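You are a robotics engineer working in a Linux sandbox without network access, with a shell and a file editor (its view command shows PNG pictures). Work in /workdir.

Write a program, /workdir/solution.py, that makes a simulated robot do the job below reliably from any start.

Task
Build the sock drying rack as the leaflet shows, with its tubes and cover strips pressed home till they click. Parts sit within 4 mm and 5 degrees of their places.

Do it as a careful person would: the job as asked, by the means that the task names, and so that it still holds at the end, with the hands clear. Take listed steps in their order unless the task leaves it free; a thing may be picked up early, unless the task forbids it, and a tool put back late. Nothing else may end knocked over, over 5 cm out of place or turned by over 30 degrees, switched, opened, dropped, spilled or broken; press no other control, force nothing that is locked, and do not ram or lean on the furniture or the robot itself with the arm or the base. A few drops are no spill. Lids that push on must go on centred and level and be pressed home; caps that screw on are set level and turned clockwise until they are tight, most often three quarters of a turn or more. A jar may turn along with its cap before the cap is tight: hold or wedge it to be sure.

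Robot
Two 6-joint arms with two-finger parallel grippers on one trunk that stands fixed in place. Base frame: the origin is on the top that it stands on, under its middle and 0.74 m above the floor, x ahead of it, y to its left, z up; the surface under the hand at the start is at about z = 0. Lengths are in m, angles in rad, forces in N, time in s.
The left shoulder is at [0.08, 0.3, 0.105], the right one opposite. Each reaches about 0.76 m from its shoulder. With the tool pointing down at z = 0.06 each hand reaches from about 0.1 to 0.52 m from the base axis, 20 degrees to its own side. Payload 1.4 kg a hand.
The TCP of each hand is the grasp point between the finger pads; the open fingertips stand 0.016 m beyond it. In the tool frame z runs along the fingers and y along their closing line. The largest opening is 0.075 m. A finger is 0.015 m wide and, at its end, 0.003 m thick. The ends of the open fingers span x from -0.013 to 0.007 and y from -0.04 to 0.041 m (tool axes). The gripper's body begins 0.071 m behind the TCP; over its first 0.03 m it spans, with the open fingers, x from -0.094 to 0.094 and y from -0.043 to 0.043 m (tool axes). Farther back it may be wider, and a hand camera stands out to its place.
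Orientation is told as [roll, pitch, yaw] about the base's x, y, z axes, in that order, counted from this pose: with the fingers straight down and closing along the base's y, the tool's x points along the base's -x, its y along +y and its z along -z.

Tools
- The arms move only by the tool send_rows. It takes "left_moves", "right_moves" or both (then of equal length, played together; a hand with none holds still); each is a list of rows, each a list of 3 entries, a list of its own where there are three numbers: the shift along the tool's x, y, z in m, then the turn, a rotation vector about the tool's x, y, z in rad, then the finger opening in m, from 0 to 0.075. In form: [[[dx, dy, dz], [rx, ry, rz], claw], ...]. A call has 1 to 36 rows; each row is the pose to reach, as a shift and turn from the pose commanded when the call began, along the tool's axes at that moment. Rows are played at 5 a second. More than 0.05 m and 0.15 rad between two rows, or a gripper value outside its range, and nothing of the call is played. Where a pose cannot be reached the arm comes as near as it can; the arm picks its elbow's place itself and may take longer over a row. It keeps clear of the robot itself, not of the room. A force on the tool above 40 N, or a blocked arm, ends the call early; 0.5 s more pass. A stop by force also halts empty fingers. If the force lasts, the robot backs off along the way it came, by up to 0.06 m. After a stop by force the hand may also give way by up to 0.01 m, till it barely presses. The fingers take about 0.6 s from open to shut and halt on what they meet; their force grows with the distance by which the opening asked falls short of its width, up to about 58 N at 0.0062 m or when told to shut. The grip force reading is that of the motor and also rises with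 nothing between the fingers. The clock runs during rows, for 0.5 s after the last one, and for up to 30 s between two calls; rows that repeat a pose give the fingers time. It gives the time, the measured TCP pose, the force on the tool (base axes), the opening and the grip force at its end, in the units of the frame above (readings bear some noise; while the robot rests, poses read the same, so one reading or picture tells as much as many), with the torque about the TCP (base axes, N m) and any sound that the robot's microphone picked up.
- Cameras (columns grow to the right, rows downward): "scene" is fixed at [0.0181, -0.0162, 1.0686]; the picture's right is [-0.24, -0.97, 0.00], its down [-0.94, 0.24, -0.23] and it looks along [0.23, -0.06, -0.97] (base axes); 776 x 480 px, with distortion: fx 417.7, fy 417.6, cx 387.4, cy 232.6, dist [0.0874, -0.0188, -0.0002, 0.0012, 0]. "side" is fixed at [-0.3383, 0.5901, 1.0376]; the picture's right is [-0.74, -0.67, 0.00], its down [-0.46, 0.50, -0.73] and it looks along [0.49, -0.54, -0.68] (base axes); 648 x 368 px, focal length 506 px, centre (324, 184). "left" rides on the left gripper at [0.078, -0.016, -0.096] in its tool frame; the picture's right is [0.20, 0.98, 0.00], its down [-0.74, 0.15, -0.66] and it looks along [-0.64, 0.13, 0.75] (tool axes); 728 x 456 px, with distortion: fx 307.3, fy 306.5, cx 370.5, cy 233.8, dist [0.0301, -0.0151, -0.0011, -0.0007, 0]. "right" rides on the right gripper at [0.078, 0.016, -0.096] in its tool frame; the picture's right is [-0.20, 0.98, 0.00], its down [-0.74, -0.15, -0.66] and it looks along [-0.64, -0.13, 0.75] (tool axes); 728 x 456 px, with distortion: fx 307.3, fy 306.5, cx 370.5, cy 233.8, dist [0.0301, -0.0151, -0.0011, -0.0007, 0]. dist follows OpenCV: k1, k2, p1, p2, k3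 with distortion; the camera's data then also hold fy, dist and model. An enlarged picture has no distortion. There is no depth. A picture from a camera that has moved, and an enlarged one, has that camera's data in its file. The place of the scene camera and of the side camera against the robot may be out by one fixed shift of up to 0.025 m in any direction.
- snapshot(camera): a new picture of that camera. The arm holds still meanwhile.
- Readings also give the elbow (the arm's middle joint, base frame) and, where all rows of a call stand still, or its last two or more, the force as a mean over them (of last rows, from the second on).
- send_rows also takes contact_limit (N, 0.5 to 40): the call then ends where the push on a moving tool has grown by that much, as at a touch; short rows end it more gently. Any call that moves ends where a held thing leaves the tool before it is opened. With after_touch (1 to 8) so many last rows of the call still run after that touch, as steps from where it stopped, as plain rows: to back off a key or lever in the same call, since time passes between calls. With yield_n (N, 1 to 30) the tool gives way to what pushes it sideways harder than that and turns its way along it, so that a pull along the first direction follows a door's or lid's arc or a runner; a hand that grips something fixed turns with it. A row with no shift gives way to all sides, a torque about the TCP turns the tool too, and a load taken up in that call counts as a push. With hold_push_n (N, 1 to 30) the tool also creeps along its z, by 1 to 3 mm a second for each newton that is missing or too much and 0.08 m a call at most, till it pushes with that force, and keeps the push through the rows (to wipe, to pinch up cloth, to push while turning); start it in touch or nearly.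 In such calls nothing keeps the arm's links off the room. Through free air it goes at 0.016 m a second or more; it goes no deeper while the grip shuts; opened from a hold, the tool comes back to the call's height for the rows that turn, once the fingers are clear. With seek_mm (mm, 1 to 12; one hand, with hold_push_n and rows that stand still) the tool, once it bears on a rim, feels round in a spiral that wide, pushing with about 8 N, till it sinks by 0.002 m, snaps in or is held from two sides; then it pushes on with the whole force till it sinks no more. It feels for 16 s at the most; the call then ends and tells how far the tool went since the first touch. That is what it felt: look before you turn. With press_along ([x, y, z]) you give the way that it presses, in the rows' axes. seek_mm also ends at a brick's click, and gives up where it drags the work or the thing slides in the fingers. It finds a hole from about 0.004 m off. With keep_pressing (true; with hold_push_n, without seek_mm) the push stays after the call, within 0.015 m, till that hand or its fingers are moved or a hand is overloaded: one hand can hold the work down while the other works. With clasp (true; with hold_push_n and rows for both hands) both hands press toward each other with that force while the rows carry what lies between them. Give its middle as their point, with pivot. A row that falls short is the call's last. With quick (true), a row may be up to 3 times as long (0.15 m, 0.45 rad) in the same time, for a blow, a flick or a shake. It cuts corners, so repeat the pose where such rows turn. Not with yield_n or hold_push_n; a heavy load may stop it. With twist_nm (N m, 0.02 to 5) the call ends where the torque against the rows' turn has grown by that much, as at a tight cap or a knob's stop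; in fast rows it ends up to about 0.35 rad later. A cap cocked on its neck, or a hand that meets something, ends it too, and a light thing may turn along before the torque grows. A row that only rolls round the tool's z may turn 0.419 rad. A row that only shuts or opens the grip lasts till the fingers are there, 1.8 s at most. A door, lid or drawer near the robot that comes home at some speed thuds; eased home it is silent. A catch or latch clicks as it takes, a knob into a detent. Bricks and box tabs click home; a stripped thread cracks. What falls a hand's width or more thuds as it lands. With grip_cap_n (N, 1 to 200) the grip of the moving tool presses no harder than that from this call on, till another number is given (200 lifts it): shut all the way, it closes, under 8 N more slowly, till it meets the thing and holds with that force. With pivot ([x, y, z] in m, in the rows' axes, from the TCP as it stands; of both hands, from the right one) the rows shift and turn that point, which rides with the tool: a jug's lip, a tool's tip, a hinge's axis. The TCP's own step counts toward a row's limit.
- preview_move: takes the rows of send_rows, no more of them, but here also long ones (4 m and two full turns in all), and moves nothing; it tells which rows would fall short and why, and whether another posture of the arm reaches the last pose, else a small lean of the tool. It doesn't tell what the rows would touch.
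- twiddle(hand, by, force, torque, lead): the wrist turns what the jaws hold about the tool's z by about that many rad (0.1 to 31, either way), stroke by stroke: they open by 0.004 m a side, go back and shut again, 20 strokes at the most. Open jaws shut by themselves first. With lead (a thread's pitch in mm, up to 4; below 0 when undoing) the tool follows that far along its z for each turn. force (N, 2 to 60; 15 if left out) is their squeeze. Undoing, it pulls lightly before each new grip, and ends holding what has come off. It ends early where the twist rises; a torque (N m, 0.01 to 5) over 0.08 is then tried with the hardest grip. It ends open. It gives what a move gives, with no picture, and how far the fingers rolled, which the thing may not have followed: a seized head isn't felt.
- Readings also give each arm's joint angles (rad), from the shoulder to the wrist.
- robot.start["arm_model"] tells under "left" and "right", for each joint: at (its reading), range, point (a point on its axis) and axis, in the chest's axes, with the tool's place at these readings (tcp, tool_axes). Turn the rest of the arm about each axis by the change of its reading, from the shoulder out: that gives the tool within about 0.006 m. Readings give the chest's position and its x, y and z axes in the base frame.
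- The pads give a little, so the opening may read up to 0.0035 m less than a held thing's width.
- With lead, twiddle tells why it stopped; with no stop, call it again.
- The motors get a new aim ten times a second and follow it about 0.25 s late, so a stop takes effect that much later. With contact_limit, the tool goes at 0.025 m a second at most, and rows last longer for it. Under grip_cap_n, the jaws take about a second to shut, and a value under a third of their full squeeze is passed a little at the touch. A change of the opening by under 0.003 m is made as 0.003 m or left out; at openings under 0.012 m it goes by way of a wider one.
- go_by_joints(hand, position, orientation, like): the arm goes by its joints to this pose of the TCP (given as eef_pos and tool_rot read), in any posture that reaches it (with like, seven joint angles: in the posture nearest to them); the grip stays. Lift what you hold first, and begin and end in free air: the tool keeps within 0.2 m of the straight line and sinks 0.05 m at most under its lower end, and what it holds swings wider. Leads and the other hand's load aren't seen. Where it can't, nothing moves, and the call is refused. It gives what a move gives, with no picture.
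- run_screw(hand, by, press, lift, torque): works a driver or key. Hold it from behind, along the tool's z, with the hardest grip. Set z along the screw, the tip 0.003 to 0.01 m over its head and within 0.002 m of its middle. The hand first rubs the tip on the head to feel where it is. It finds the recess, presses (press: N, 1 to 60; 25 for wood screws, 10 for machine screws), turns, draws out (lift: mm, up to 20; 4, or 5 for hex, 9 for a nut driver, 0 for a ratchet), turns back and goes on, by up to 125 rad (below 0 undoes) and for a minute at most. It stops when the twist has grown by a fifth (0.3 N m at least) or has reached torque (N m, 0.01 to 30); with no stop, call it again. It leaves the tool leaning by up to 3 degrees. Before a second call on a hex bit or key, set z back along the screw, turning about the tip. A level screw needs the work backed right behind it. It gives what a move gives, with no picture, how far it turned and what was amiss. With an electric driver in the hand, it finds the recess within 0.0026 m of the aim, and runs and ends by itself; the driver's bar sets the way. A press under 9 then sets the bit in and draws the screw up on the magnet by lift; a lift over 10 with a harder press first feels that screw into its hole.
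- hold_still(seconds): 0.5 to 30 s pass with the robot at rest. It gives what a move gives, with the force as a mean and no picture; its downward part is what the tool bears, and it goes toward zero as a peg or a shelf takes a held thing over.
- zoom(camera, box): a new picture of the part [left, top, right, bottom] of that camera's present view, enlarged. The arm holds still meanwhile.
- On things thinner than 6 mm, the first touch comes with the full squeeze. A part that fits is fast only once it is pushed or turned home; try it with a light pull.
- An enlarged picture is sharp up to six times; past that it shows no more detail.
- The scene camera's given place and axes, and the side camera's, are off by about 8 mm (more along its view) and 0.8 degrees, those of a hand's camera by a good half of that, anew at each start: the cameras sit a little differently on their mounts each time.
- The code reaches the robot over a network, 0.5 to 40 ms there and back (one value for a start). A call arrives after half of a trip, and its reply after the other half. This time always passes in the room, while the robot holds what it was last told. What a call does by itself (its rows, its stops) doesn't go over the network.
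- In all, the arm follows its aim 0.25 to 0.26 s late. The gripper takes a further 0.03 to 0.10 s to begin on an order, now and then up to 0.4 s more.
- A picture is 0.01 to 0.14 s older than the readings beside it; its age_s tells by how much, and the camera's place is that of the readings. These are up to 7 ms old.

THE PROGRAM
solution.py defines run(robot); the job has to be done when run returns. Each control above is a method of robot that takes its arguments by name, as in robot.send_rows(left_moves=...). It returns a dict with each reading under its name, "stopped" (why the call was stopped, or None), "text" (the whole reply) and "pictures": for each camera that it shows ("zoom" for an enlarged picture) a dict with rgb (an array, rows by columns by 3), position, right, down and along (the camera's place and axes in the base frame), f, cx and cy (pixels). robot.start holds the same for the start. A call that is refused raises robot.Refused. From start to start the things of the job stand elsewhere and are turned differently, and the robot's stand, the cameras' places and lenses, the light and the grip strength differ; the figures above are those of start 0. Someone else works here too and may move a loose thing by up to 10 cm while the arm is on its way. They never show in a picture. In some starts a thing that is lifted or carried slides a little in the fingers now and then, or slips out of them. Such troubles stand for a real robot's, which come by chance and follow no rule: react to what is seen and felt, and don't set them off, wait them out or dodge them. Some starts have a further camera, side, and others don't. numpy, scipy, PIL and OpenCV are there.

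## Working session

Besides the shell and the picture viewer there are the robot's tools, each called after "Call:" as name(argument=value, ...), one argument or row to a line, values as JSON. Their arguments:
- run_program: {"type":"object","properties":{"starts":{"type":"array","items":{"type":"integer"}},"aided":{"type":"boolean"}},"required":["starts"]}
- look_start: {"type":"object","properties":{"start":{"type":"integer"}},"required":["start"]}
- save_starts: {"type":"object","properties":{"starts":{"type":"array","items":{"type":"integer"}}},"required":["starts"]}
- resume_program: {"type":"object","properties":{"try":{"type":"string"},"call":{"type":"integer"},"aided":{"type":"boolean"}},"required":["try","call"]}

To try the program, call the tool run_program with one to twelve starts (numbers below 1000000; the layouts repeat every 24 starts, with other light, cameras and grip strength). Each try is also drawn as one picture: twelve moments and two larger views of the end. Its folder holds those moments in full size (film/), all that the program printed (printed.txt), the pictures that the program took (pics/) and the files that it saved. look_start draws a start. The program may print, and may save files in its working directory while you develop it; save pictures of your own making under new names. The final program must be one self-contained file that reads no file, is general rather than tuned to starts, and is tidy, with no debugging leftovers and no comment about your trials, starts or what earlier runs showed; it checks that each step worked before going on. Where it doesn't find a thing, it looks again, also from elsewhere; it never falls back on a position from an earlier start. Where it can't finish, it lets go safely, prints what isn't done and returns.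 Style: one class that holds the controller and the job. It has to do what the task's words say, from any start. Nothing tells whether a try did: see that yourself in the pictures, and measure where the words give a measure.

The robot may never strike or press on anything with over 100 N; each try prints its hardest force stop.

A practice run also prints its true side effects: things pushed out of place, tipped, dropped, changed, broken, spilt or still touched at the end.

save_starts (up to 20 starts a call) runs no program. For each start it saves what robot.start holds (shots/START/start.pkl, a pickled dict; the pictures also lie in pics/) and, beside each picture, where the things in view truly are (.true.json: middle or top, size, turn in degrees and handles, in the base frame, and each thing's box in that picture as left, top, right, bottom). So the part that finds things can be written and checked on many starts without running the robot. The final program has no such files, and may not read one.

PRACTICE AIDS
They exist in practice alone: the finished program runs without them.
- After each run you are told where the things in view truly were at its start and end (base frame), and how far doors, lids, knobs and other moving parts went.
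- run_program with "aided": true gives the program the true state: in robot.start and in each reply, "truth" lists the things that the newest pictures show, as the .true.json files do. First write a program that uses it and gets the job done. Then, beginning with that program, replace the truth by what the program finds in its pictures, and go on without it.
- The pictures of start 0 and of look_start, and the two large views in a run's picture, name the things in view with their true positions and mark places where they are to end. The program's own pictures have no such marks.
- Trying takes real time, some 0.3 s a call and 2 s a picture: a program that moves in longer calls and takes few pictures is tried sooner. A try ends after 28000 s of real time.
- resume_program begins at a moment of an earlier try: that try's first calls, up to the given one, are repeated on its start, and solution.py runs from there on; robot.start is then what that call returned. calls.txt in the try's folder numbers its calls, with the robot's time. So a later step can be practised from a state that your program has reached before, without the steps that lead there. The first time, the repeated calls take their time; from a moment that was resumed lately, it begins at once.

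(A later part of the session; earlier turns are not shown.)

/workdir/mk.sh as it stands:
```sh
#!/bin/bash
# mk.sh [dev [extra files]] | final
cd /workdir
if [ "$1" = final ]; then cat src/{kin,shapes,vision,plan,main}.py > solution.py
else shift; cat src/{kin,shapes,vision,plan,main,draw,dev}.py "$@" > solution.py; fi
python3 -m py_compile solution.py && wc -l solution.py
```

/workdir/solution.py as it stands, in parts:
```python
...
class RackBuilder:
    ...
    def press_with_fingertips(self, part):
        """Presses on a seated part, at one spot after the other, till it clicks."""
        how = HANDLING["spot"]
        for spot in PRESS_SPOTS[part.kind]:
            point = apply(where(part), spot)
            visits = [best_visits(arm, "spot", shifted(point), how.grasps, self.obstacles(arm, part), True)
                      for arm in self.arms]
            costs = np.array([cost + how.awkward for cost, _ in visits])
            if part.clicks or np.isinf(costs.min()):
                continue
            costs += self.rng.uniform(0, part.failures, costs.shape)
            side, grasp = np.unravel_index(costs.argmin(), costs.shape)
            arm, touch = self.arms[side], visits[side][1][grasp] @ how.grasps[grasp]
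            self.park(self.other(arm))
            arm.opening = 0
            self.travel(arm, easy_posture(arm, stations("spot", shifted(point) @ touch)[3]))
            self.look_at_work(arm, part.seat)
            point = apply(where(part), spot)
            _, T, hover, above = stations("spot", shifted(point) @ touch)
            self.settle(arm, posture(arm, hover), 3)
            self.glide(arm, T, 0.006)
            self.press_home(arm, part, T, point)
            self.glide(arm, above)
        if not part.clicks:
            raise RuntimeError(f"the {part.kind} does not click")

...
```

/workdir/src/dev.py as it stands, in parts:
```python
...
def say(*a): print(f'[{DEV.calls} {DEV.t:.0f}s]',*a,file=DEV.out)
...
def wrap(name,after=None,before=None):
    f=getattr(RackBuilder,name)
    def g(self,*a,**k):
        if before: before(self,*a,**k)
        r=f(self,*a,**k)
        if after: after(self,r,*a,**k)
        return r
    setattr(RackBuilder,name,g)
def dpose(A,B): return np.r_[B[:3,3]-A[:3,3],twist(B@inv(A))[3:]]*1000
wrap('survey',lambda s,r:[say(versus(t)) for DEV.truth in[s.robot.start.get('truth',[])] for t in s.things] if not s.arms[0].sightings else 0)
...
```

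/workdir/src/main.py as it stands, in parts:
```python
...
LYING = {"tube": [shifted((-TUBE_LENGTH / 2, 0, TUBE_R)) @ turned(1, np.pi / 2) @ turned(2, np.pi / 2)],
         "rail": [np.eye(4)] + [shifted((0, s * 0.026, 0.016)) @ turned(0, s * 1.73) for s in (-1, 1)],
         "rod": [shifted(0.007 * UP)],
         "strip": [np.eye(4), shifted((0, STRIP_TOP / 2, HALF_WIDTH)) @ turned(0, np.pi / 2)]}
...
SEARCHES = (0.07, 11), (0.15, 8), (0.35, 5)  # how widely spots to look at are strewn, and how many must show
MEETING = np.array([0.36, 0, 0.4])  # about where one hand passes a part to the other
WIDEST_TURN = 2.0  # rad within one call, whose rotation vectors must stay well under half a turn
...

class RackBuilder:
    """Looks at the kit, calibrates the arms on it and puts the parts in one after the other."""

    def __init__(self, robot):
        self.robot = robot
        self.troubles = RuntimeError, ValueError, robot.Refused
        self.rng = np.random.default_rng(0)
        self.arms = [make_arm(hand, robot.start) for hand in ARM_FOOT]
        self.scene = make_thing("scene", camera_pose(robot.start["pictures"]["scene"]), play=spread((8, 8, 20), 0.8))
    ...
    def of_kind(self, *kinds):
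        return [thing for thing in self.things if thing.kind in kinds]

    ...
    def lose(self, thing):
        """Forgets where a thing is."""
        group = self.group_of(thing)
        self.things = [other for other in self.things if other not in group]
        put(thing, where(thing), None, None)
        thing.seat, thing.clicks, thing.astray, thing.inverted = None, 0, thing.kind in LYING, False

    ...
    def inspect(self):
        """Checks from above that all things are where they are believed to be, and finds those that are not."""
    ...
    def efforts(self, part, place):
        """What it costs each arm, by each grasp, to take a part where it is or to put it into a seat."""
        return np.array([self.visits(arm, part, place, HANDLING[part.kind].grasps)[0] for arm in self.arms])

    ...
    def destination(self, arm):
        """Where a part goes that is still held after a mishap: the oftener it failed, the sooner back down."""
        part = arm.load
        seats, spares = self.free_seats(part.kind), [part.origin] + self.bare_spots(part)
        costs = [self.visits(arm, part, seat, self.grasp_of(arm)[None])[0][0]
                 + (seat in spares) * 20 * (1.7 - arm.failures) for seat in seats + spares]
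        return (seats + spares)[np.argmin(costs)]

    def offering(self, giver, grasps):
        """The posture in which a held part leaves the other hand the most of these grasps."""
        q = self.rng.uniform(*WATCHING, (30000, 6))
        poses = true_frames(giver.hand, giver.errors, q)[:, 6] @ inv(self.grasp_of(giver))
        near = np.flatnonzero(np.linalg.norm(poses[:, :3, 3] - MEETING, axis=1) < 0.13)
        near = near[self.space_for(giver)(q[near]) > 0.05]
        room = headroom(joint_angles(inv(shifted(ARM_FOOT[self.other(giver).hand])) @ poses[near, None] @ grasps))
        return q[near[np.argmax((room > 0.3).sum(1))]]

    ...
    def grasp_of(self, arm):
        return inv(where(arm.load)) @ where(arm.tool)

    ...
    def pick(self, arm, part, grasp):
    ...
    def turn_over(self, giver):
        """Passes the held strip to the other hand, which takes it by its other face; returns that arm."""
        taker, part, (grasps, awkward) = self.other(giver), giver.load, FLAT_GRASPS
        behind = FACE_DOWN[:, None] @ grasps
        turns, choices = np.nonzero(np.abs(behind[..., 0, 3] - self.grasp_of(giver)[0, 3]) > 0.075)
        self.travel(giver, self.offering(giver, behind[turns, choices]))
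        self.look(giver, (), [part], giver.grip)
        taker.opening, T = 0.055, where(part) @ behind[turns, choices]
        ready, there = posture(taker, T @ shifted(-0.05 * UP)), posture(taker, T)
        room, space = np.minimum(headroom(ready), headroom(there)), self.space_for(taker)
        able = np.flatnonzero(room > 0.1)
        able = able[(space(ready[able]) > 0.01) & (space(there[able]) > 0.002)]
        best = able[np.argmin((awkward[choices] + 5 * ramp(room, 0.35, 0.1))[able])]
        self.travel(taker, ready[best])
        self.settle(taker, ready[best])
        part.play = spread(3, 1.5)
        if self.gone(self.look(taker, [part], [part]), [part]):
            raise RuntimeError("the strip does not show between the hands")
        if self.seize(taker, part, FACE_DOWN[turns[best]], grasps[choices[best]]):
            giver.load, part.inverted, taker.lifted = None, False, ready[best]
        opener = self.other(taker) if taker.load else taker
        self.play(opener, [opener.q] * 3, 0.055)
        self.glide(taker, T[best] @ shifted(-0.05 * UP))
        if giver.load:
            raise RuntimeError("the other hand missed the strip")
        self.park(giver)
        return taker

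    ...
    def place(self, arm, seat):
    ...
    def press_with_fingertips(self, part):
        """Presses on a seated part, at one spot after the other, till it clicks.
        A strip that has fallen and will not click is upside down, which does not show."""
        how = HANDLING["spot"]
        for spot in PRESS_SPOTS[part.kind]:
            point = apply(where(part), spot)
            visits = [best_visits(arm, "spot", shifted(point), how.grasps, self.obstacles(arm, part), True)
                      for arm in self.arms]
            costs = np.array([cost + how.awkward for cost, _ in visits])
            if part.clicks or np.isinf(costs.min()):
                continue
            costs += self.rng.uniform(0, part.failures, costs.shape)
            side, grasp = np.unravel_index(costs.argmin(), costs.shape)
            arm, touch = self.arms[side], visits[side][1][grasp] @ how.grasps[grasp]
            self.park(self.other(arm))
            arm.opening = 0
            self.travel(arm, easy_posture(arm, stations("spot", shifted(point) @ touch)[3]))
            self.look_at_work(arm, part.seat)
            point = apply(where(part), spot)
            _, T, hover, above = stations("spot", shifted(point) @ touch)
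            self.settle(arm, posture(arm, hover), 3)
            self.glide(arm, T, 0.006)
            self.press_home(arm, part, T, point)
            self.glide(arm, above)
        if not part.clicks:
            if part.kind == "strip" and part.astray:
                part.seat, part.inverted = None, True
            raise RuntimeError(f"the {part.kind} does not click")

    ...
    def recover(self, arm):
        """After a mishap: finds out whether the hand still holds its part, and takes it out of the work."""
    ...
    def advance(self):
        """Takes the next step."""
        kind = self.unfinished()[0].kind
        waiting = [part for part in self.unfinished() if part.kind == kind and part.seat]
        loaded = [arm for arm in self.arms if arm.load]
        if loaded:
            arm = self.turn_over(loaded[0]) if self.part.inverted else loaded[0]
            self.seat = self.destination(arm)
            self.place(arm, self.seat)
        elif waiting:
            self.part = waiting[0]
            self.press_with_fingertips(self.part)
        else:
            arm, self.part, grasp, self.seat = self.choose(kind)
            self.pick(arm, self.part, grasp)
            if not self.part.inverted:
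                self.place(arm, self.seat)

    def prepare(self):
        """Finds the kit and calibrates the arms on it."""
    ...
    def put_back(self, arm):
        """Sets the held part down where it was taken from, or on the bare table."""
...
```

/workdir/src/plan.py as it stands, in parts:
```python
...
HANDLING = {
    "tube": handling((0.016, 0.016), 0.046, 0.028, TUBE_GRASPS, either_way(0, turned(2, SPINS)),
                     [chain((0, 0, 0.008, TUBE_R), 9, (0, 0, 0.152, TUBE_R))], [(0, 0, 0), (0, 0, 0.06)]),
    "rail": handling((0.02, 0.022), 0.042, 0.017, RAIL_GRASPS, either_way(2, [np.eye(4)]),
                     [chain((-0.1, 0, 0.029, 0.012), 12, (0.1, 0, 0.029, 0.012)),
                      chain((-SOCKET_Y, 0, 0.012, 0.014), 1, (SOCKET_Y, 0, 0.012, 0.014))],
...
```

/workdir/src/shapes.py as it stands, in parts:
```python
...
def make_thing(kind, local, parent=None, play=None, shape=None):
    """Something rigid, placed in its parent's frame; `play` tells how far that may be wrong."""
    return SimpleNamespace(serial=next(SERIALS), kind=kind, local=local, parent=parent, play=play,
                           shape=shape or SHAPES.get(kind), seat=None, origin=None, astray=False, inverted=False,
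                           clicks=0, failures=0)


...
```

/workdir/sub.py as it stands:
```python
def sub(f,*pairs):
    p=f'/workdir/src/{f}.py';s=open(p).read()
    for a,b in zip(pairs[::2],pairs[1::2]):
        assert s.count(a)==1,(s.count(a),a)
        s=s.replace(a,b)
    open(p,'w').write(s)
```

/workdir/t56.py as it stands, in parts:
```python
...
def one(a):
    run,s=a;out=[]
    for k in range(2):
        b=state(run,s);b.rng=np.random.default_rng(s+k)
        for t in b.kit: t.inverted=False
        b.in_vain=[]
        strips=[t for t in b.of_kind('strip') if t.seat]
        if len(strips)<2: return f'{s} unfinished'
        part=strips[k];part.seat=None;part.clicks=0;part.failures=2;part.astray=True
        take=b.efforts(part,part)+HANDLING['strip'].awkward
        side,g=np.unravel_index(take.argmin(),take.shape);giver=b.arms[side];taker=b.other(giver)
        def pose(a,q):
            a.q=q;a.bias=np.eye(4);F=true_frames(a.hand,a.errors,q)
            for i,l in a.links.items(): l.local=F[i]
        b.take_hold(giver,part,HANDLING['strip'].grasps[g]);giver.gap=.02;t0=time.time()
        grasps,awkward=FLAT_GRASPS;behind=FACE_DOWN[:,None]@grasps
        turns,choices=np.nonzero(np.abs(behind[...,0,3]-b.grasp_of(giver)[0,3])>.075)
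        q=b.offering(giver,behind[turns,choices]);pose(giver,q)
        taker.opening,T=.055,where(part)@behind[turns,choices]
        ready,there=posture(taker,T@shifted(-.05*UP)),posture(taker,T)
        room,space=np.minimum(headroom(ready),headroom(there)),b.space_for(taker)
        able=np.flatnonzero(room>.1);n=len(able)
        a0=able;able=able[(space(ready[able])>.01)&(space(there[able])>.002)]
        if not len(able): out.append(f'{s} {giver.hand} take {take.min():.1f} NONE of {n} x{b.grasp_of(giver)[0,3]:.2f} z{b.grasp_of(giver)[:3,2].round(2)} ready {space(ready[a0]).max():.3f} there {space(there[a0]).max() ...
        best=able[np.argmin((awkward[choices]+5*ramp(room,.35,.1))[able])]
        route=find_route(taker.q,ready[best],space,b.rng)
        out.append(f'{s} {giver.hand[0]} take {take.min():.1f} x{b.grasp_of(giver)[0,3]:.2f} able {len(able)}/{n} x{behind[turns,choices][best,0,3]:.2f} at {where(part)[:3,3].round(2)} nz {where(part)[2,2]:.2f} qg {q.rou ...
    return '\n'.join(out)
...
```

```bash
cd /workdir && PYTHONPATH=. python3 - <<'E'
from sub import sub
sub('shapes','''astray=False, inverted=False,
                           clicks=0, failures=0)''','''astray=False,
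                           clicks=0, balks=0, failures=0)''')
sub('main','''thing.astray, thing.inverted = None, 0, thing.kind in LYING, False''','''thing.balks, thing.astray = None, 0, 0, thing.kind in LYING''',
'np.array([0.36, 0, 0.4])','np.array([0.35, 0, 0.44])',
'axis=1) < 0.13)\n        near','axis=1) < 0.12)\n        near',
'(space(ready[able]) > 0.01) & (space(there[able]) > 0.002)]','(space(ready[able]) > 0.02) & (space(there[able]) > -0.015)]  # the giver is padded by more',
'part.inverted, taker.lifted = None, False, ready[best]','part.balks, taker.lifted = None, 0, ready[best]',
'''till it clicks.
        A strip that has fallen and will not click is upside down, which does not show."""''','''till it clicks."""''',
'''            if part.kind == "strip" and part.astray:
                part.seat, part.inverted = None, True
''','''            part.balks += 1
            if upside_down(part):
                part.seat = None
''',
'if self.part.inverted else','if upside_down(self.part) else',
'if not self.part.inverted:','if not upside_down(self.part):',
'''class RackBuilder:''','''def upside_down(part):
    """Whether a strip has fallen on its face. It looks the same then, but balks at clicking in."""
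    return part.kind == "strip" and part.astray and part.balks > 1


class RackBuilder:''')
s=open('t56.py').read()
s=s.replace('t.inverted=False','t.balks=0').replace('>.01)&','>.02)&').replace('>.002)','>-.015)')
open('t56.py','w').write(s)
E
python3 t56.py | awk '{print $1,$2,$6,$7}' | tr '\n' ';'; cat exp/tubes.py exp/drop.py
cat > exp/flip.py <<'E'

# strips only: turns each strip over by a hand-over and lays it down again
def assemble(s):
    s.prepare()
    for part in s.of_kind('strip')*2:
        try:
            s.inspect();s.part=part
            take=s.efforts(part,part)+HANDLING['strip'].awkward;side,g=np.unravel_index(take.argmin(),take.shape);arm=s.arms[side]
            s.pick(arm,part,HANDLING['strip'].grasps[g]);s.inspect()
            arm=s.turn_over(arm);arm.failures=2;s.place(arm,s.destination(arm))
        except s.troubles as t:
            print(t)
            for a in s.arms:
                with contextlib.suppress(*s.troubles): s.recover(a)
            for a in s.arms: a.load and s.put_back(a)
RackBuilder.assemble=assemble
RackBuilder.free_seats=lambda s,k:[]
E
cat >> src/dev.py <<'E'
wrap('turn_over',lambda s,r,a:say('!! TURNED to',r.hand,'gap',r.gap,'grasp',s.grasp_of(r)[:3,3]*1000),lambda s,a:say('!! TURN',a.hand))
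E
./mk.sh dev exp/flip.py; sed -i 's/^def dpose/def dpose/' src/dev.py
```

```text
420 r able 56/61;420 r able 30/36;421 l able 61/76;421 l able 16/88;422 r able 11/102;422 r able 23/106;423 r able 29/34;423 r able 30/31;424 r able 29/37;424 l able 33/44;425 l able 42/43;425 r able 57/58;426 r able 54/57;426 r able 27/33;427 r able 14/40;427 l able 94/99;428 r able 55/55;428 l able 17/78;429 l able 41/56;429 l able 11/37;430 l able 37/42;430 l able 39/59;431 r able 30/34;431 l able 42/42;600 r able 13/42;600 r able 35/60;601 l able 12/80;601 l able 12/37;602 l able 11/36;602 l able 56/58;603 r able 28/31;603 r able 37/54;604 l able 53/54;604 r able 49/50;606 r able 39/57;606 r able 31/38;608 l able 43/43;608 l able 13/72;609 l able 25/28;609 r able 53/62;610 r able 54/62;610 r able 34/37;
# tubes only, with the true tilt logged after the grip and after the lift
_unf=RackBuilder.unfinished
RackBuilder.unfinished=lambda s:[p for p in _unf(s) if p.kind=='tube']
def truly(s,tag,part):
    tr=s.robot.r.snapshot(camera='scene').get('truth',[]);h=s.kit[6];H=[x for x in tr if x['name']=='tube holder']
    c=[x for x in tr if x['name']=='upright tube'];x=min(c,key=lambda x:np.linalg.norm(x['centre']-mid(part))) if c else None
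    say('TRULY',tag,'tube',x and (x['tilt'],np.array(x['centre'])*1000),'est lean',np.degrees(where(part)[:2,2]),'holder',H and (np.array(H[0]['centre'])*1000,H[0]['yaw'],H[0]['tilt']),'est',mid(h)*1000,round(np.degrees(heading_of(h.local)),1))
wrap('take_hold',before=lambda s,a,p,g:truly(s,'gripped',p))
wrap('pick',lambda s,r,a,p,g:truly(s,'lifted',p),lambda s,a,p,g:truly(s,'before',p))
# dev only: lets go of parts on purpose, to practise the recovery
_S=int(re.search(r'start(\d+)',os.getcwd())[1]);_R=np.random.default_rng(_S)
PLAN={'tube':[[2],[],[3],[]][_S%4],'rail':[[],[1],[],[2]][_S%4],'rod':[[3],[5],[1],[6]][_S%4],'strip':[[1],[2],[2],[1]][_S%4]}
DEV.seen={};DEV.due=None
if _S//100!=5: PLAN={k:[] for k in PLAN}
if _S//100==6: PLAN={'tube':[],'rod':[],'rail':[1+_S%2],'strip':[1+_S//2%2]}
def _note(s,r,a,p,g):
    L=DEV.seen.setdefault(p.kind,[])
    if p.serial not in L:
        L.append(p.serial)
        if len(L) in PLAN[p.kind]: DEV.due=_R.choice(['glide','glide','travel'] if _S<600 else ['glide','travel','travel'])
wrap('take_hold',_note)
_play=RackBuilder.play
def _dropping(s,a,ps,opening=None):
    if a.load and DEV.due==sys._getframe(1).f_code.co_name:
        DEV.due=None;ps=list(ps)[:max(1,int(len(ps)*_R.uniform(*((.5,1) if _S<600 or sys._getframe(1).f_code.co_name=='glide' else (.1,.9)))))];_play(s,a,ps);say('!! DROP',a.load.kind,mid(a.load)*1000)
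        _play(s,a,[ps[-1]]*3,HANDLING[a.load.kind].widths[0]+.012);return _play(s,a,[ps[-1]]*3,0)
    return _play(s,a,ps,opening)
RackBuilder.play=_dropping
2185 solution.py
```

Call:
run_program(
  starts=[7052,1,6,10,15,18],
  aided=true,
)

```text
start 7052: the program ran to its end; ended at 620 s after 290 calls; force stops 0; side effects: none; picture: runs/055_start7052/film.png
truly, at the start (base frame, m): rack base middle [0.202, 0.007, 0.017], turned 98.0 degrees; notched rail middle [0.323, -0.392, 0.024], turned -176.0 degrees; notched rail middle [0.399, -0.282, 0.024], turned -1.0 degrees; drying rod middle [0.279, 0.324, 0.023], turned -63.0 degrees; drying rod middle [0.309, 0.34, 0.023], turned -63.0 degrees; drying rod middle [0.339, 0.355, 0.023], turned -63.0 degrees; drying rod middle [0.37, 0.371, 0.023], turned -63.0 degrees; drying rod middle [0.4, 0.386, 0.023], turned -63.0 degrees; drying rod middle [0.43, 0.401, 0.023], turned -63.0 degrees; upright tube middle [0.475, -0.223, 0.085], turned -88.0 degrees; upright tube middle [0.477, -0.283, 0.085], turned -88.0 degrees; upright tube middle [0.479, -0.343, 0.085], turned -85.0 degrees; upright tube middle [0.482, -0.402, 0.085], turned -88.0 degrees; cover strip middle [0.154, -0.315, 0.005], turned 173.0 degrees; cover strip middle [0.258, -0.283, 0.005], turned -7.0 degrees; tube holder middle [0.479, -0.312, 0.016], turned -88.0 degrees
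truly, at the end (base frame, m): rack base middle [0.202, 0.007, 0.017], turned 98.0 degrees; notched rail middle [0.323, -0.392, 0.024], turned -176.0 degrees; notched rail middle [0.399, -0.282, 0.024], turned -1.0 degrees; drying rod middle [0.279, 0.324, 0.023], turned -63.0 degrees; drying rod middle [0.309, 0.34, 0.023], turned -63.0 degrees; drying rod middle [0.339, 0.355, 0.023], turned -63.0 degrees; drying rod middle [0.37, 0.371, 0.023], turned -63.0 degrees; drying rod middle [0.4, 0.386, 0.023], turned -63.0 degrees; drying rod middle [0.43, 0.401, 0.023], turned -63.0 degrees; upright tube middle [0.475, -0.223, 0.085], turned -88.0 degrees; upright tube middle [0.477, -0.283, 0.085], turned -88.0 degrees; upright tube middle [0.479, -0.343, 0.085], turned -85.0 degrees; upright tube middle [0.482, -0.402, 0.085], turned -88.0 degrees; cover strip middle [0.4, 0.02, 0.005], turned 157.0 degrees; cover strip middle [0.227, -0.38, 0.005], turned -172.0 degrees
Not done: tube, tube, tube, tube, rail, rail, rod, rod, rod, rod, rod, rod, strip, strip
real 717 cpu 37 {'send_rows': (175, 560), 'snapshotscene': (10, 10), 'zoomscene': (45, 45), 'snapshotleft': (22, 24), 'snapshotright': (22, 22), 'zoomright': (8, 7), 'zoomleft': (8, 7)}

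start 1: the program ran to its end; ended at 557 s after 268 calls; force stops 0; side effects: none; picture: runs/055_start1/film.png
truly, at the start (base frame, m): rack base middle [0.359, 0.235, 0.017], turned -174.0 degrees; notched rail middle [0.314, -0.102, 0.024], turned 0.0 degrees; notched rail middle [0.368, -0.07, 0.024], turned -5.0 degrees; drying rod middle [0.143, 0.588, 0.023], turned -101.0 degrees; drying rod middle [0.176, 0.581, 0.023], turned -101.0 degrees; drying rod middle [0.21, 0.575, 0.023], turned -101.0 degrees; drying rod middle [0.243, 0.568, 0.023], turned -101.0 degrees; drying rod middle [0.277, 0.562, 0.023], turned -101.0 degrees; drying rod middle [0.31, 0.556, 0.023], turned -101.0 degrees; upright tube middle [0.49, 0.038, 0.085], turned -95.0 degrees; upright tube middle [0.485, -0.022, 0.085], turned -95.0 degrees; upright tube middle [0.48, -0.082, 0.085], turned -95.0 degrees; upright tube middle [0.474, -0.142, 0.085], turned -95.0 degrees; cover strip middle [0.137, -0.057, 0.005], turned 29.0 degrees; cover strip middle [0.254, -0.008, 0.005], turned 9.0 degrees; leaflet middle [0.66, 0.201, 0.133], turned -94.0 degrees
truly, at the end (base frame, m): rack base middle [0.359, 0.235, 0.017], turned -174.0 degrees; notched rail middle [0.314, -0.102, 0.024], turned 0.0 degrees; notched rail middle [0.368, -0.07, 0.024], turned -5.0 degrees; drying rod middle [0.143, 0.588, 0.023], turned -101.0 degrees; drying rod middle [0.176, 0.581, 0.023], turned -101.0 degrees; drying rod middle [0.21, 0.575, 0.023], turned -101.0 degrees; drying rod middle [0.243, 0.568, 0.023], turned -101.0 degrees; drying rod middle [0.277, 0.562, 0.023], turned -101.0 degrees; drying rod middle [0.31, 0.556, 0.023], turned -101.0 degrees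; upright tube middle [0.49, 0.038, 0.085], turned -95.0 degrees; upright tube middle [0.485, -0.022, 0.085], turned -95.0 degrees; upright tube middle [0.48, -0.082, 0.085], turned -95.0 degrees; upright tube middle [0.474, -0.142, 0.085], turned -95.0 degrees; cover strip middle [0.136, -0.057, 0.005], turned 29.0 degrees; cover strip middle [0.156, 0.141, 0.005], turned -1.0 degrees
attempt to get argmin of an empty sequence
Not done: tube, tube, tube, tube, rail, rail, rod, rod, rod, rod, rod, rod, strip, strip
real 642 cpu 35 {'send_rows': (164, 493), 'snapshotscene': (10, 10), 'zoomscene': (40, 39), 'snapshotleft': (17, 17), 'snapshotright': (22, 23), 'zoomleft': (8, 7), 'hold_still': (1, 3), 'go_by_joints': (2, 3), 'zoomright': (4, 3)}

start 6: the program ran to its end; ended at 417 s after 199 calls; force stops 0; side effects: none; picture: runs/055_start6/film.png
truly, at the start (base frame, m): rack base middle [0.343, -0.128, 0.017], turned -84.0 degrees; notched rail middle [0.307, -0.474, 0.024], turned 154.0 degrees; notched rail middle [0.401, -0.427, 0.024], turned 2.0 degrees; drying rod middle [0.272, 0.22, 0.023], turned -87.0 degrees; drying rod middle [0.306, 0.222, 0.023], turned -87.0 degrees; drying rod middle [0.34, 0.223, 0.023], turned -87.0 degrees; drying rod middle [0.374, 0.225, 0.023], turned -87.0 degrees; drying rod middle [0.408, 0.227, 0.023], turned -87.0 degrees; drying rod middle [0.442, 0.229, 0.023], turned -87.0 degrees; upright tube middle [0.484, -0.369, 0.085], turned -94.0 degrees; upright tube middle [0.479, -0.429, 0.085], turned -94.0 degrees; upright tube middle [0.474, -0.489, 0.085], turned -94.0 degrees; upright tube middle [0.47, -0.548, 0.085], turned -94.0 degrees; cover strip middle [0.21, -0.42, 0.005],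 turned 0.0 degrees; cover strip middle [0.141, -0.274, 0.005], turned 176.0 degrees; rod rest middle [0.358, 0.224, 0.013], turned -87.0 degrees
truly, at the end (base frame, m): rack base middle [0.343, -0.128, 0.017], turned -84.0 degrees; notched rail middle [0.307, -0.474, 0.024], turned 154.0 degrees; notched rail middle [0.401, -0.427, 0.024], turned 2.0 degrees; drying rod middle [0.272, 0.22, 0.023], turned -87.0 degrees; drying rod middle [0.306, 0.222, 0.023], turned -87.0 degrees; drying rod middle [0.34, 0.223, 0.023], turned -87.0 degrees; drying rod middle [0.374, 0.225, 0.023], turned -87.0 degrees; drying rod middle [0.408, 0.227, 0.023], turned -87.0 degrees; drying rod middle [0.442, 0.229, 0.023], turned -87.0 degrees; upright tube middle [0.484, -0.369, 0.085], turned -94.0 degrees; upright tube middle [0.479, -0.429, 0.085], turned -94.0 degrees; upright tube middle [0.474, -0.489, 0.085], turned -94.0 degrees; upright tube middle [0.47, -0.548, 0.085], turned -94.0 degrees; cover strip middle [0.209, -0.389, 0.005], turned 127.0 degrees; cover strip middle [0.141, -0.274, 0.005], turned 176.0 degrees
out of reach, approached as far as the arm can: row 3 (row 3: the arm would meet the robot's body; short by 0.004 m and 0.0 rad)
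out of reach, approached as far as the arm can: row 3 (row 3: the arm would meet the robot's body; short by 0.007 m and 0.0 rad)
Not done: tube, tube, tube, tube, rail, rail, rod, rod, rod, rod, rod, rod, strip, strip
real 481 cpu 29 {'send_rows': (115, 357), 'snapshotscene': (8, 10), 'zoomscene': (31, 32), 'snapshotleft': (15, 18), 'snapshotright': (17, 19), 'zoomright': (4, 4), 'go_by_joints': (5, 3), 'zoomleft': (4, 4)}

start 10: the program ran to its end; ended at 577 s after 293 calls; force stops 0; side effects: none; picture: runs/055_start10/film.png
truly, at the start (base frame, m): rack base middle [0.243, -0.343, 0.017], turned -91.0 degrees; notched rail middle [0.055, -0.646, 0.024], turned -8.0 degrees; notched rail middle [0.276, -0.751, 0.024], turned -177.0 degrees; drying rod middle [0.221, 0.005, 0.023], turned -95.0 degrees; drying rod middle [0.254, 0.002, 0.023], turned -95.0 degrees; drying rod middle [0.288, -0.001, 0.023], turned -95.0 degrees; drying rod middle [0.322, -0.004, 0.023], turned -95.0 degrees; drying rod middle [0.356, -0.007, 0.023], turned -95.0 degrees; drying rod middle [0.39, -0.01, 0.023], turned -95.0 degrees; upright tube middle [0.408, -0.585, 0.085], turned -67.0 degrees; upright tube middle [0.431, -0.64, 0.085], turned -67.0 degrees; upright tube middle [0.455, -0.695, 0.085], turned -67.0 degrees; upright tube middle [0.478, -0.751, 0.085], turned -67.0 degrees; cover strip middle [0.123, -0.619, 0.005], turned -7.0 degrees; cover strip middle [0.223, -0.615, 0.005], turned 5.0 degrees; small hanger middle [0.397, 0.375, 0.005], turned -90.0 degrees
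truly, at the end (base frame, m): rack base middle [0.243, -0.343, 0.017], turned -91.0 degrees; notched rail middle [0.017, -0.561, 0.024], turned -8.0 degrees; notched rail middle [0.276, -0.751, 0.024], turned -177.0 degrees; drying rod middle [0.221, 0.005, 0.023], turned -95.0 degrees; drying rod middle [0.254, 0.002, 0.023], turned -95.0 degrees; drying rod middle [0.288, -0.001, 0.023], turned -95.0 degrees; drying rod middle [0.322, -0.004, 0.023], turned -95.0 degrees; drying rod middle [0.356, -0.007, 0.023], turned -95.0 degrees; drying rod middle [0.39, -0.01, 0.023], turned -95.0 degrees; upright tube middle [0.408, -0.585, 0.085], turned -67.0 degrees; upright tube middle [0.431, -0.64, 0.085], turned -67.0 degrees; upright tube middle [0.455, -0.695, 0.085], turned -67.0 degrees; upright tube middle [0.478, -0.751, 0.085], turned -67.0 degrees; cover strip middle [0.477, 0.199, 0.005], turned 12.0 degrees; cover strip middle [0.162, -0.567, 0.005], turned 84.0 degrees
Not done: tube, tube, tube, tube, rail, rail, rod, rod, rod, rod, rod, rod, strip, strip
real 744 cpu 39 {'send_rows': (163, 559), 'snapshotscene': (11, 13), 'zoomscene': (59, 64), 'snapshotleft': (25, 28), 'snapshotright': (19, 20), 'zoomright': (12, 10), 'zoomleft': (4, 4)}

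start 15: the program ran to its end; ended at 592 s after 282 calls; force stops 0; side effects: none; picture: runs/055_start15/film.png
truly, at the start (base frame, m): rack base middle [0.319, -0.31, 0.017], turned -80.0 degrees; notched rail middle [0.043, -0.546, 0.024], turned 26.0 degrees; notched rail middle [0.343, -0.722, 0.024], turned -173.0 degrees; drying rod middle [0.143, 0.021, 0.023], turned -84.0 degrees; drying rod middle [0.177, 0.025, 0.023], turned -84.0 degrees; drying rod middle [0.211, 0.028, 0.023], turned -84.0 degrees; drying rod middle [0.244, 0.032, 0.023], turned -84.0 degrees; drying rod middle [0.278, 0.036, 0.023], turned -84.0 degrees; drying rod middle [0.312, 0.039, 0.023], turned -84.0 degrees; upright tube middle [0.43, -0.559, 0.085], turned -91.0 degrees; upright tube middle [0.429, -0.619, 0.085], turned -91.0 degrees; upright tube middle [0.428, -0.679, 0.085], turned -91.0 degrees; upright tube middle [0.427, -0.739, 0.085], turned -91.0 degrees; cover strip middle [0.159, -0.667, 0.005], turned -2.0 degrees; cover strip middle [0.25, -0.647, 0.005], turned -20.0 degrees; small hanger middle [0.397, 0.375, 0.005], turned -90.0 degrees
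truly, at the end (base frame, m): rack base middle [0.319, -0.31, 0.017], turned -80.0 degrees; notched rail middle [0.043, -0.546, 0.024], turned 26.0 degrees; notched rail middle [0.343, -0.722, 0.024], turned -173.0 degrees; drying rod middle [0.143, 0.021, 0.023], turned -84.0 degrees; drying rod middle [0.177, 0.025, 0.023], turned -84.0 degrees; drying rod middle [0.211, 0.028, 0.023], turned -84.0 degrees; drying rod middle [0.244, 0.032, 0.023], turned -84.0 degrees; drying rod middle [0.278, 0.036, 0.023], turned -84.0 degrees; drying rod middle [0.312, 0.039, 0.023], turned -84.0 degrees; upright tube middle [0.43, -0.559, 0.085], turned -91.0 degrees; upright tube middle [0.429, -0.619, 0.085], turned -91.0 degrees; upright tube middle [0.428, -0.679, 0.085], turned -91.0 degrees; upright tube middle [0.427, -0.739, 0.085], turned -91.0 degrees; cover strip middle [0.313, 0.217, 0.005], turned 44.0 degrees; cover strip middle [0.445, -0.001, 0.005], turned -178.0 degrees
the place is out of reach
Not done: tube, tube, tube, tube, rail, rail, rod, rod, rod, rod, rod, rod, strip, strip
real 720 cpu 32 {'send_rows': (175, 565), 'snapshotscene': (10, 12), 'zoomscene': (41, 45), 'snapshotleft': (22, 25), 'snapshotright': (19, 21), 'zoomright': (8, 7), 'hold_still': (1, 2), 'go_by_joints': (2, 2), 'zoomleft': (4, 4)}

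start 18: the program ran to its end; ended at 468 s after 231 calls; force stops 0; side effects: none; picture: runs/055_start18/film.png
truly, at the start (base frame, m): rack base middle [0.262, -0.272, 0.017], turned -100.0 degrees; notched rail middle [0.467, -0.301, 0.024], turned -19.0 degrees; notched rail middle [0.332, -0.576, 0.024], turned -24.0 degrees; drying rod middle [0.143, 0.093, 0.023], turned -101.0 degrees; drying rod middle [0.176, 0.087, 0.023], turned -101.0 degrees; drying rod middle [0.21, 0.081, 0.023], turned -101.0 degrees; drying rod middle [0.243, 0.074, 0.023], turned -101.0 degrees; drying rod middle [0.277, 0.068, 0.023], turned -101.0 degrees; drying rod middle [0.31, 0.062, 0.023], turned -101.0 degrees; upright tube middle [0.48, -0.48, 0.085], turned -90.0 degrees; upright tube middle [0.48, -0.54, 0.085], turned -90.0 degrees; upright tube middle [0.48, -0.6, 0.085], turned -90.0 degrees; upright tube middle [0.48, -0.66, 0.085], turned -90.0 degrees; cover strip middle [0.112, -0.688, 0.005], turned 165.0 degrees; cover strip middle [0.334, -0.758, 0.005], turned 86.0 degrees; small hanger middle [0.447, 0.425, 0.005], turned -90.0 degrees
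truly, at the end (base frame, m): rack base middle [0.262, -0.272, 0.017], turned -100.0 degrees; notched rail middle [0.467, -0.301, 0.024], turned -19.0 degrees; notched rail middle [0.332, -0.576, 0.024], turned -24.0 degrees; drying rod middle [0.143, 0.093, 0.023], turned -101.0 degrees; drying rod middle [0.176, 0.087, 0.023], turned -101.0 degrees; drying rod middle [0.21, 0.081, 0.023], turned -101.0 degrees; drying rod middle [0.243, 0.074, 0.023], turned -101.0 degrees; drying rod middle [0.277, 0.068, 0.023], turned -101.0 degrees; drying rod middle [0.31, 0.062, 0.023], turned -101.0 degrees; upright tube middle [0.48, -0.48, 0.085], turned -90.0 degrees; upright tube middle [0.48, -0.54, 0.085], turned -90.0 degrees; upright tube middle [0.48, -0.6, 0.085], turned -90.0 degrees; upright tube middle [0.48, -0.66, 0.085], turned -90.0 degrees; cover strip middle [0.251, -0.557, 0.005], turned 172.0 degrees; cover strip middle [0.374, 0.248, 0.005], turned 47.0 degrees
the place is out of reach
Not done: tube, tube, tube, tube, rail, rail, rod, rod, rod, rod, rod, rod, strip, strip
real 598 cpu 29 {'send_rows': (136, 463), 'snapshotscene': (9, 10), 'zoomscene': (37, 39), 'snapshotleft': (20, 23), 'snapshotright': (17, 17), 'zoomright': (8, 7), 'zoomleft': (4, 3)}
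```

```bash
cd /workdir && cp old/final_050.py solution.py && ./brief.sh 55; for s in 7052 1 6 10 15 18; do echo "== $s"; grep -E 'TROUBLE|TURN|LAID' runs/055_start$s/log.txt | cut -c1-190; grep -B1 'LAID' runs/055_start$s/log.txt >/dev/null; grep -E 'LAID' -B4 runs/055_start$s/log.txt | grep -o 'tilt [0-9]*' | tr '\n' ' '; echo; done
```

```text
055_start1 56:l-strip <68 TURN left> <87 TURNED to right gap 0.0191 grasp [62.2 -0.  15.9]> laid 115:r-strip <127 TURN right> <130 TROUBLE ValueError: attempt to get argmin of an empty sequence > <131 PUTBACK> 143:r-strip <156 TURN right> <176 TURNED to left gap 0.0191 grasp [58.5  0.  17.4]> laid 208:l-strip <220 TURN left> <238 TURNED to right gap 0.0191 grasp [60.5  0.  17.9]> laid
055_start10 53:r-strip <64 TURN right> <82 TURNED to left gap 0.0189 grasp [80.7  0.  17.1]> laid 110:r-strip <122 LOSE rail [  54.9 -663.7   23.5]> <135 TURN right> <151 TURNED to left gap 0.0189 grasp [-60.1   0.   17.7]> laid 179:l-strip <190 TURN left> <207 TURNED to right gap 0.0192 grasp [-59.8  -0.   17.5]> laid 238:r-strip <250 TURN right> <266 TURNED to left gap 0.0192 grasp [59.   0.  17.6]> laid
055_start15 52:r-strip <65 TURN right> <83 TURNED to left gap 0.019 grasp [59.6  0.  15.6]> laid 113:r-strip <126 TURN right> <145 TURNED to left gap 0.019 grasp [59.4 -0.  17.4]> <145 the place is out of reach > <146 PUTBACK> 159:r-strip <175 TURN right> <193 TURNED to left gap 0.019 grasp [78.8  0.  16.6]> laid 223:l-strip <234 TURN left> <252 TURNED to right gap 0.019 grasp [58.1  0.  16. ]> laid
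055_start18 53:r-strip <63 TURN right> <81 TURNED to left gap 0.0191 grasp [-58.3  -0.   16.5]> laid 111:r-strip <111 wide 46> <125 TURN right> <142 TURNED to left gap 0.0191 grasp [80.1  0.  17.5]> laid 171:l-strip <183 TURN left> <203 TURNED to right gap 0.0191 grasp [60.6 -0.  17.9]> laid 231:l-strip <231 the place is out of reach >
055_start6 57:r-strip <70 TURN right> <88 TURNED to left gap 0.0187 grasp [80.5  0.  17.8]> laid 115:r-strip <122  (row 3: the arm would meet the robot's body; short by 0.004 m and 0.0> 129:l-strip <142 TURN left> <158 TURNED to right gap 0.0191 grasp [60.5  0.  17.2]> laid 187:r-strip <194  (row 3: the arm would meet the robot's body; short by 0.007 m and 0.0>
055_start7052 57:r-strip <68 TURN right> <83 TURNED to left gap 0.0191 grasp [60.8  0.  17.3]> laid 113:l-strip <126 TURN left> <141 TURNED to right gap 0.0191 grasp [ 0.   0.  16.8]> laid 172:l-strip <184 TURN left> <202 TURNED to right gap 0.0191 grasp [-61.4   0.   17.5]> laid 233:r-strip <245 TURN right> <262 TURNED to left gap 0.0191 grasp [-78.2  -0.   16.7]> laid
== 7052
[68 148s] !! TURN right
[83 188s] !! TURNED to left gap 0.0191 grasp [60.8  0.  17.3]
[106 219s] ==== LAID strip [-0.5  1.1  3.5]
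[126 265s] !! TURN left
[141 303s] !! TURNED to right gap 0.0191 grasp [ 0.   0.  16.8]
[166 343s] ==== LAID strip [ 4.  -0.7  3.8]
[184 386s] !! TURN left
[202 435s] !! TURNED to right gap 0.0191 grasp [-61.4   0.   17.5]
[227 478s] ==== LAID strip [1.6 2.8 5.8]
[245 522s] !! TURN right
[262 564s] !! TURNED to left gap 0.0191 grasp [-78.2  -0.   16.7]
[285 599s] ==== LAID strip [ 1.3 -1.2  4.3]
tilt 180 tilt 179 tilt 179 tilt 0 
== 1
[68 148s] !! TURN left
[87 192s] !! TURNED to right gap 0.0191 grasp [62.2 -0.  15.9]
[109 222s] ==== LAID strip [-1.1  1.   5. ]
[127 264s] !! TURN right
[130 271s] !! TROUBLE ValueError: attempt to get argmin of an empty sequence IN ['assemble', 'turn_over', 'argmin', '_wrapfunc']
[156 324s] !! TURN right
[176 371s] !! TURNED to left gap 0.0191 grasp [58.5  0.  17.4]
[200 405s] ==== LAID strip [-2.5 -0.3  4.2]
[220 451s] !! TURN left
[238 495s] !! TURNED to right gap 0.0191 grasp [60.5  0.  17.9]
[263 536s] ==== LAID strip [-0.3  0.2  4.6]
tilt 180 tilt 0 tilt 180 
== 6
[70 140s] !! TURN right
[88 190s] !! TURNED to left gap 0.0187 grasp [80.5  0.  17.8]
[110 220s] ==== LAID strip [ 0.8 -0.6  4.5]
[122 255s] !! TROUBLE RuntimeError: out of reach, approached as far as the arm can: row 3 (row 3: the arm would meet the robot's body; short by 0.004 m and 0.0 rad) IN ['assemble', 'pick', '
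[142 291s] !! TURN left
[158 332s] !! TURNED to right gap 0.0191 grasp [60.5  0.  17.2]
[181 367s] ==== LAID strip [-1.   0.8  5. ]
[194 404s] !! TROUBLE RuntimeError: out of reach, approached as far as the arm can: row 3 (row 3: the arm would meet the robot's body; short by 0.007 m and 0.0 rad) IN ['assemble', 'pick', '
tilt 180 tilt 0 
== 10
[64 123s] !! TURN right
[82 171s] !! TURNED to left gap 0.0189 grasp [80.7  0.  17.1]
[105 204s] ==== LAID strip [-3.9 -1.8  4.2]
[135 238s] !! TURN right
[151 285s] !! TURNED to left gap 0.0189 grasp [-60.1   0.   17.7]
[173 316s] ==== LAID strip [-0.1  0.7  4.9]
[190 356s] !! TURN left
[207 399s] !! TURNED to right gap 0.0192 grasp [-59.8  -0.   17.5]
[231 439s] ==== LAID strip [ 2.  -2.3  4.9]
[250 483s] !! TURN right
[266 522s] !! TURNED to left gap 0.0192 grasp [59.   0.  17.6]
[289 556s] ==== LAID strip [1.  1.4 3.9]
tilt 180 tilt 179 tilt 179 tilt 0 
== 15
[65 121s] !! TURN right
[83 168s] !! TURNED to left gap 0.019 grasp [59.6  0.  15.6]
[107 212s] ==== LAID strip [ 0.2 -3.2  4.9]
[126 252s] !! TURN right
[145 300s] !! TURNED to left gap 0.019 grasp [59.4 -0.  17.4]
[145 300s] !! TROUBLE RuntimeError: the place is out of reach IN ['assemble', 'place', 'best_turn']
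[175 362s] !! TURN right
[193 405s] !! TURNED to left gap 0.019 grasp [78.8  0.  16.6]
[217 446s] ==== LAID strip [-0.9 -1.   4.8]
[234 485s] !! TURN left
[252 527s] !! TURNED to right gap 0.019 grasp [58.1  0.  16. ]
[278 572s] ==== LAID strip [ 1.3 -4.5  4.9]
tilt 180 tilt 0 tilt 0 
== 18
[63 125s] !! TURN right
[81 172s] !! TURNED to left gap 0.0191 grasp [-58.3  -0.   16.5]
[104 204s] ==== LAID strip [2.4 0.5 3. ]
[125 245s] !! TURN right
[142 289s] !! TURNED to left gap 0.0191 grasp [80.1  0.  17.5]
[165 322s] ==== LAID strip [-2.4 -0.4  3.2]
[183 363s] !! TURN left
[203 414s] !! TURNED to right gap 0.0191 grasp [60.6 -0.  17.9]
[226 452s] ==== LAID strip [-0.4  1.6  5. ]
[231 468s] !! TROUBLE RuntimeError: the place is out of reach IN ['assemble', 'pick', 'best_turn']
tilt 180 tilt 180 tilt 0 
```

```bash
cd /workdir && awk '/!! TURN [lr]/{f=1} f{print} /!! TURNED/{f=0}' runs/055_start7052/log.txt | cut -c1-220 | head -60; echo; awk '/!! TURN [lr]/{f=1} f{print} /!! TURNED/{f=0}' runs/055_start6/log.txt | cut -c1-220 | head -50
```

```text
[68 148s] !! TURN right
[71 155s]   fit 32 right: base 0.97/58 rod 0.94/570 strip 0.99/90 | scene: base 0.98/54 rail 1.00/8 rod 0.97/248 strip 0.96/154
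[71 155s]       link [ 0.3  0.3  0.3 -0.4 -1.7  0.7] grip [ 0.7 -0.5 -0.5 15.7  4.   0.1]
[71 155s]     strip true [305. -22. 363.] tilt 74 est-true [-2.6 -0.3  0.1]
[75 172s] settle [ 1.2  0.2  2.6 -2.6 -2.9  0.2]
[77 172s]   fit 33 left: strip 1.00/196 | scene: base 1.00/54 rail 1.00/6 rod 1.00/59 strip 0.95/158
[77 172s]       link [  3.4   0.8  -2.3   4.6  -3.9 -10.1] strip [ 0.   0.6  0.   4.7  0.6 -3.3]
[77 172s]     strip true [307. -22. 365.] tilt 74 est-true [-3.4 -0.9  0.1]
[78 174s] glide [-0.4 -0.4 -1.1 -0.7 -0.6 -2.8] F [-0.7, 3.0, -3.1] gap 0.055 trail [-0.5 -1.1  0.1]
[81 178s] glide [-1.2 -0.3 -0.8  2.5  9.6 -0.8] F [1.3, -3.6, 1.4] gap 0.0191
[83 188s] !! TURNED to left gap 0.0191 grasp [60.8  0.  17.3]
[126 265s] !! TURN left
[129 271s]   fit 43 left: base 0.99/56 holder 1.00/81 rail 0.98/284 strip 1.00/201 tube 0.99/450 | scene: rod 0.91/209 strip 0.96/244
[129 271s]       link [-1.1 -0.4 -0.5 -0.5  0.1 -0.4] grip [ 0.6  0.2 -0.1 -2.9  3.6  3.8]
[129 271s]     strip true [270.  62. 397.] tilt 67 est-true [-3.   0.2  0.3]
[132 287s] settle [-2.2  0.3  2.1  3.1 -4.3 -0.2]
[134 287s]   fit 44 right: strip 1.00/187 | scene: rod 0.92/208 strip 0.95/189
[134 287s]       link [  1.4   1.1   0.4 -14.9   4.1  -3.3] strip [-0.   0.7  0.1 -5.5  2.   1.7]
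[134 287s]     strip true [270.  63. 397.] tilt 67 est-true [-2.6  0.3 -1. ]
[136 290s] glide [ 0.5  0.8 -0.6 -1.  -2.8 -2.7] F [-1.4, -3.7, -2.8] gap 0.055 trail [-1.9 -1.  -0.1] [ 0.  -0.9  0.6]
[139 294s] glide [-2.1 -0.6  0.7 -6.8  2.2  4.8] F [1.7, 2.4, 1.7] gap 0.0191
[141 303s] !! TURNED to right gap 0.0191 grasp [ 0.   0.  16.8]
[184 386s] !! TURN left
[189 401s]   fit 54 left: strip 1.00/92 | scene: rod 0.92/62 strip 0.98/161
[189 401s]       link [  4.4   0.   -1.3   5.   14.9 -10.7] grip [ 1.3 -0.1 -1.1  1.1 -3.7 -2.9]
[189 401s]     strip true [ 390. -108.    8.] tilt 179 est-true [-54.6  71.3 444.2]
[193 416s] settle [-2.1  0.6  1.6 -1.  -3.5 -0. ]
[195 416s]   fit 55 right: rod 0.95/396 strip 0.98/213 | scene: rod 0.88/58 strip 0.91/162
[195 416s]       link [ 2.5  0.1 -2.   3.9 -1.7  5. ] strip [-4.2 -0.2  1.6 -9.8 15.8  7.8]
[195 416s]     strip true [ 390. -108.    8.] tilt 179 est-true [-52.2  71.7 447.2]
[196 419s] glide [ 1.1 -0.3 -0.  -1.4  3.1 -6. ] F [-2.7, -2.8, -4.3] gap 0.055 trail [ 1.1 -0.1  0.2]
[199 423s] glide [-2.6 -0.8  1.   0.6 -9.9  3.2] F [2.3, 1.1, 2.3] gap 0.0191
[202 435s] !! TURNED to right gap 0.0191 grasp [-61.4   0.   17.5]
[245 522s] !! TURN right
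[248 529s]   fit 65 right: rod 0.93/384 strip 1.00/96 | scene: rod 0.98/264 strip 0.85/154
[248 529s]       link [0.2 1.  1.5 1.7 3.3 1.8] grip [-0.3 -0.5  0.3 19.4 -0.   2.4]
[248 529s]     strip true [392.  49. 330.] tilt 103 est-true [-3.2  0.5 -1.1]
[251 544s] settle [ 0.1 -0.2  0.2  0.3 -4.1 -2.2]
[253 544s]   fit 66 left: holder 1.00/57 rail 0.97/33 strip 0.99/164 tube 0.99/450 | scene: rod 0.95/65 strip 0.84/158
[253 544s]       link [-2.  -2.3  2.  -6.1  0.8  5.8] strip [ 0.   0.8  0.2  6.7 -2.1 -0.7]
[253 544s]     strip true [392.  48. 334.] tilt 102 est-true [-3.9 -0.1  0.9]
[257 550s] glide [ 2.8 -1.1 -1.3  5.5  3.8  4.1] F [2.3, 0.1, -1.1] gap 0.055 trail [-2.7  1.1  0.9] [-2.1  2.6  1.6] [-2.1  2.4  1.6] [-1.8  2.2  1.6]
[260 554s] glide [-1.  -1.6 -1.7  2.3  9.9  1.4] F [2.9, -2.1, 0.5] gap 0.0191
[262 564s] !! TURNED to left gap 0.0191 grasp [-78.2  -0.   16.7]

[70 140s] !! TURN right
[75 156s]   fit 32 right: rod 0.96/77 strip 0.70/93 | scene: base 1.00/104 rod 0.98/582 strip 0.93/160
[75 156s]       link [ 1.1  0.9 -1.  -2.6  6.5  5.5] grip [-0.1 -0.3 -0.9 -8.4 -4.9  0.5]
[75 156s]     strip true [269.  -9. 461.] tilt 88 est-true [-4.8 -5.  -0.4]
[78 170s] settle [ 0.1  0.4  0.4  0.5  2.  -1. ]
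[80 170s]   fit 33 left: base 1.00/4 holder 1.00/81 rail 0.96/155 strip 1.00/108 tube 0.99/451 | scene: base 0.98/105 rod 0.98/456 strip 0.91/160
[80 170s]       link [-1.  -3.  -1.8  0.4 11.8  4.9] strip [ 0.1 -0.4  0.3  5.2 -1.3 -1.1]
[80 170s]     strip true [267. -10. 465.] tilt 88 est-true [-4.7 -4.3 -0.2]
[82 174s] glide [  0.1   0.    2.   -2.3 -11.2   2.2] F [-2.7, 1.9, -3.3] gap 0.0551 trail [ 0.7 -3.1 -0.6] [-0.3 -1.9  0.1]
[85 178s] glide [-0.3 -0.2 -1.3  2.9  1.7 -2.2] F [3.2, -2.5, 3.2] gap 0.0187
[88 190s] !! TURNED to left gap 0.0187 grasp [80.5  0.  17.8]
[142 291s] !! TURN left
[146 300s]   fit 46 left: base 0.97/172 holder 1.00/81 rail 0.99/263 rod 1.00/9 strip 1.00/73 tube 0.99/368 | scene: base 0.94/112 rod 0.97/441 strip 0.95/163
[146 300s]       link [-1.2  0.2  0.6 -5.3  0.9  1.7] grip [  0.    0.6   0.1 -12.8   2.3  -0.2]
[146 300s]     strip true [274.  69. 443.] tilt 101 est-true [-4.7 -4.3 -0.4]
[150 316s] settle [ 1.2 -0.3  0.7  0.7 -1.8 -4.3]
[152 316s]   fit 47 right: strip 1.00/129 | scene: base 0.97/55 rod 0.95/435 strip 0.97/163
[152 316s]       link [  1.6  -0.5  -2.4 -10.3   3.5   1.2] strip [ 0.   0.2 -0.1  5.4 -0.9  0.7]
[152 316s]     strip true [273.  70. 445.] tilt 100 est-true [-4.3 -4.4 -0.5]
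[153 318s] glide [-0.6  0.8 -1.6 -6.5  1.1  1.6] F [0.6, -2.7, -2.2] gap 0.0551 trail [-0.6  1.7  0.5]
[156 323s] glide [-2.1 -0.1 -0.1  0.7  3.9  4.8] F [-0.3, 2.5, 2.7] gap 0.0191
[158 332s] !! TURNED to right gap 0.0191 grasp [60.5  0.  17.2]
```

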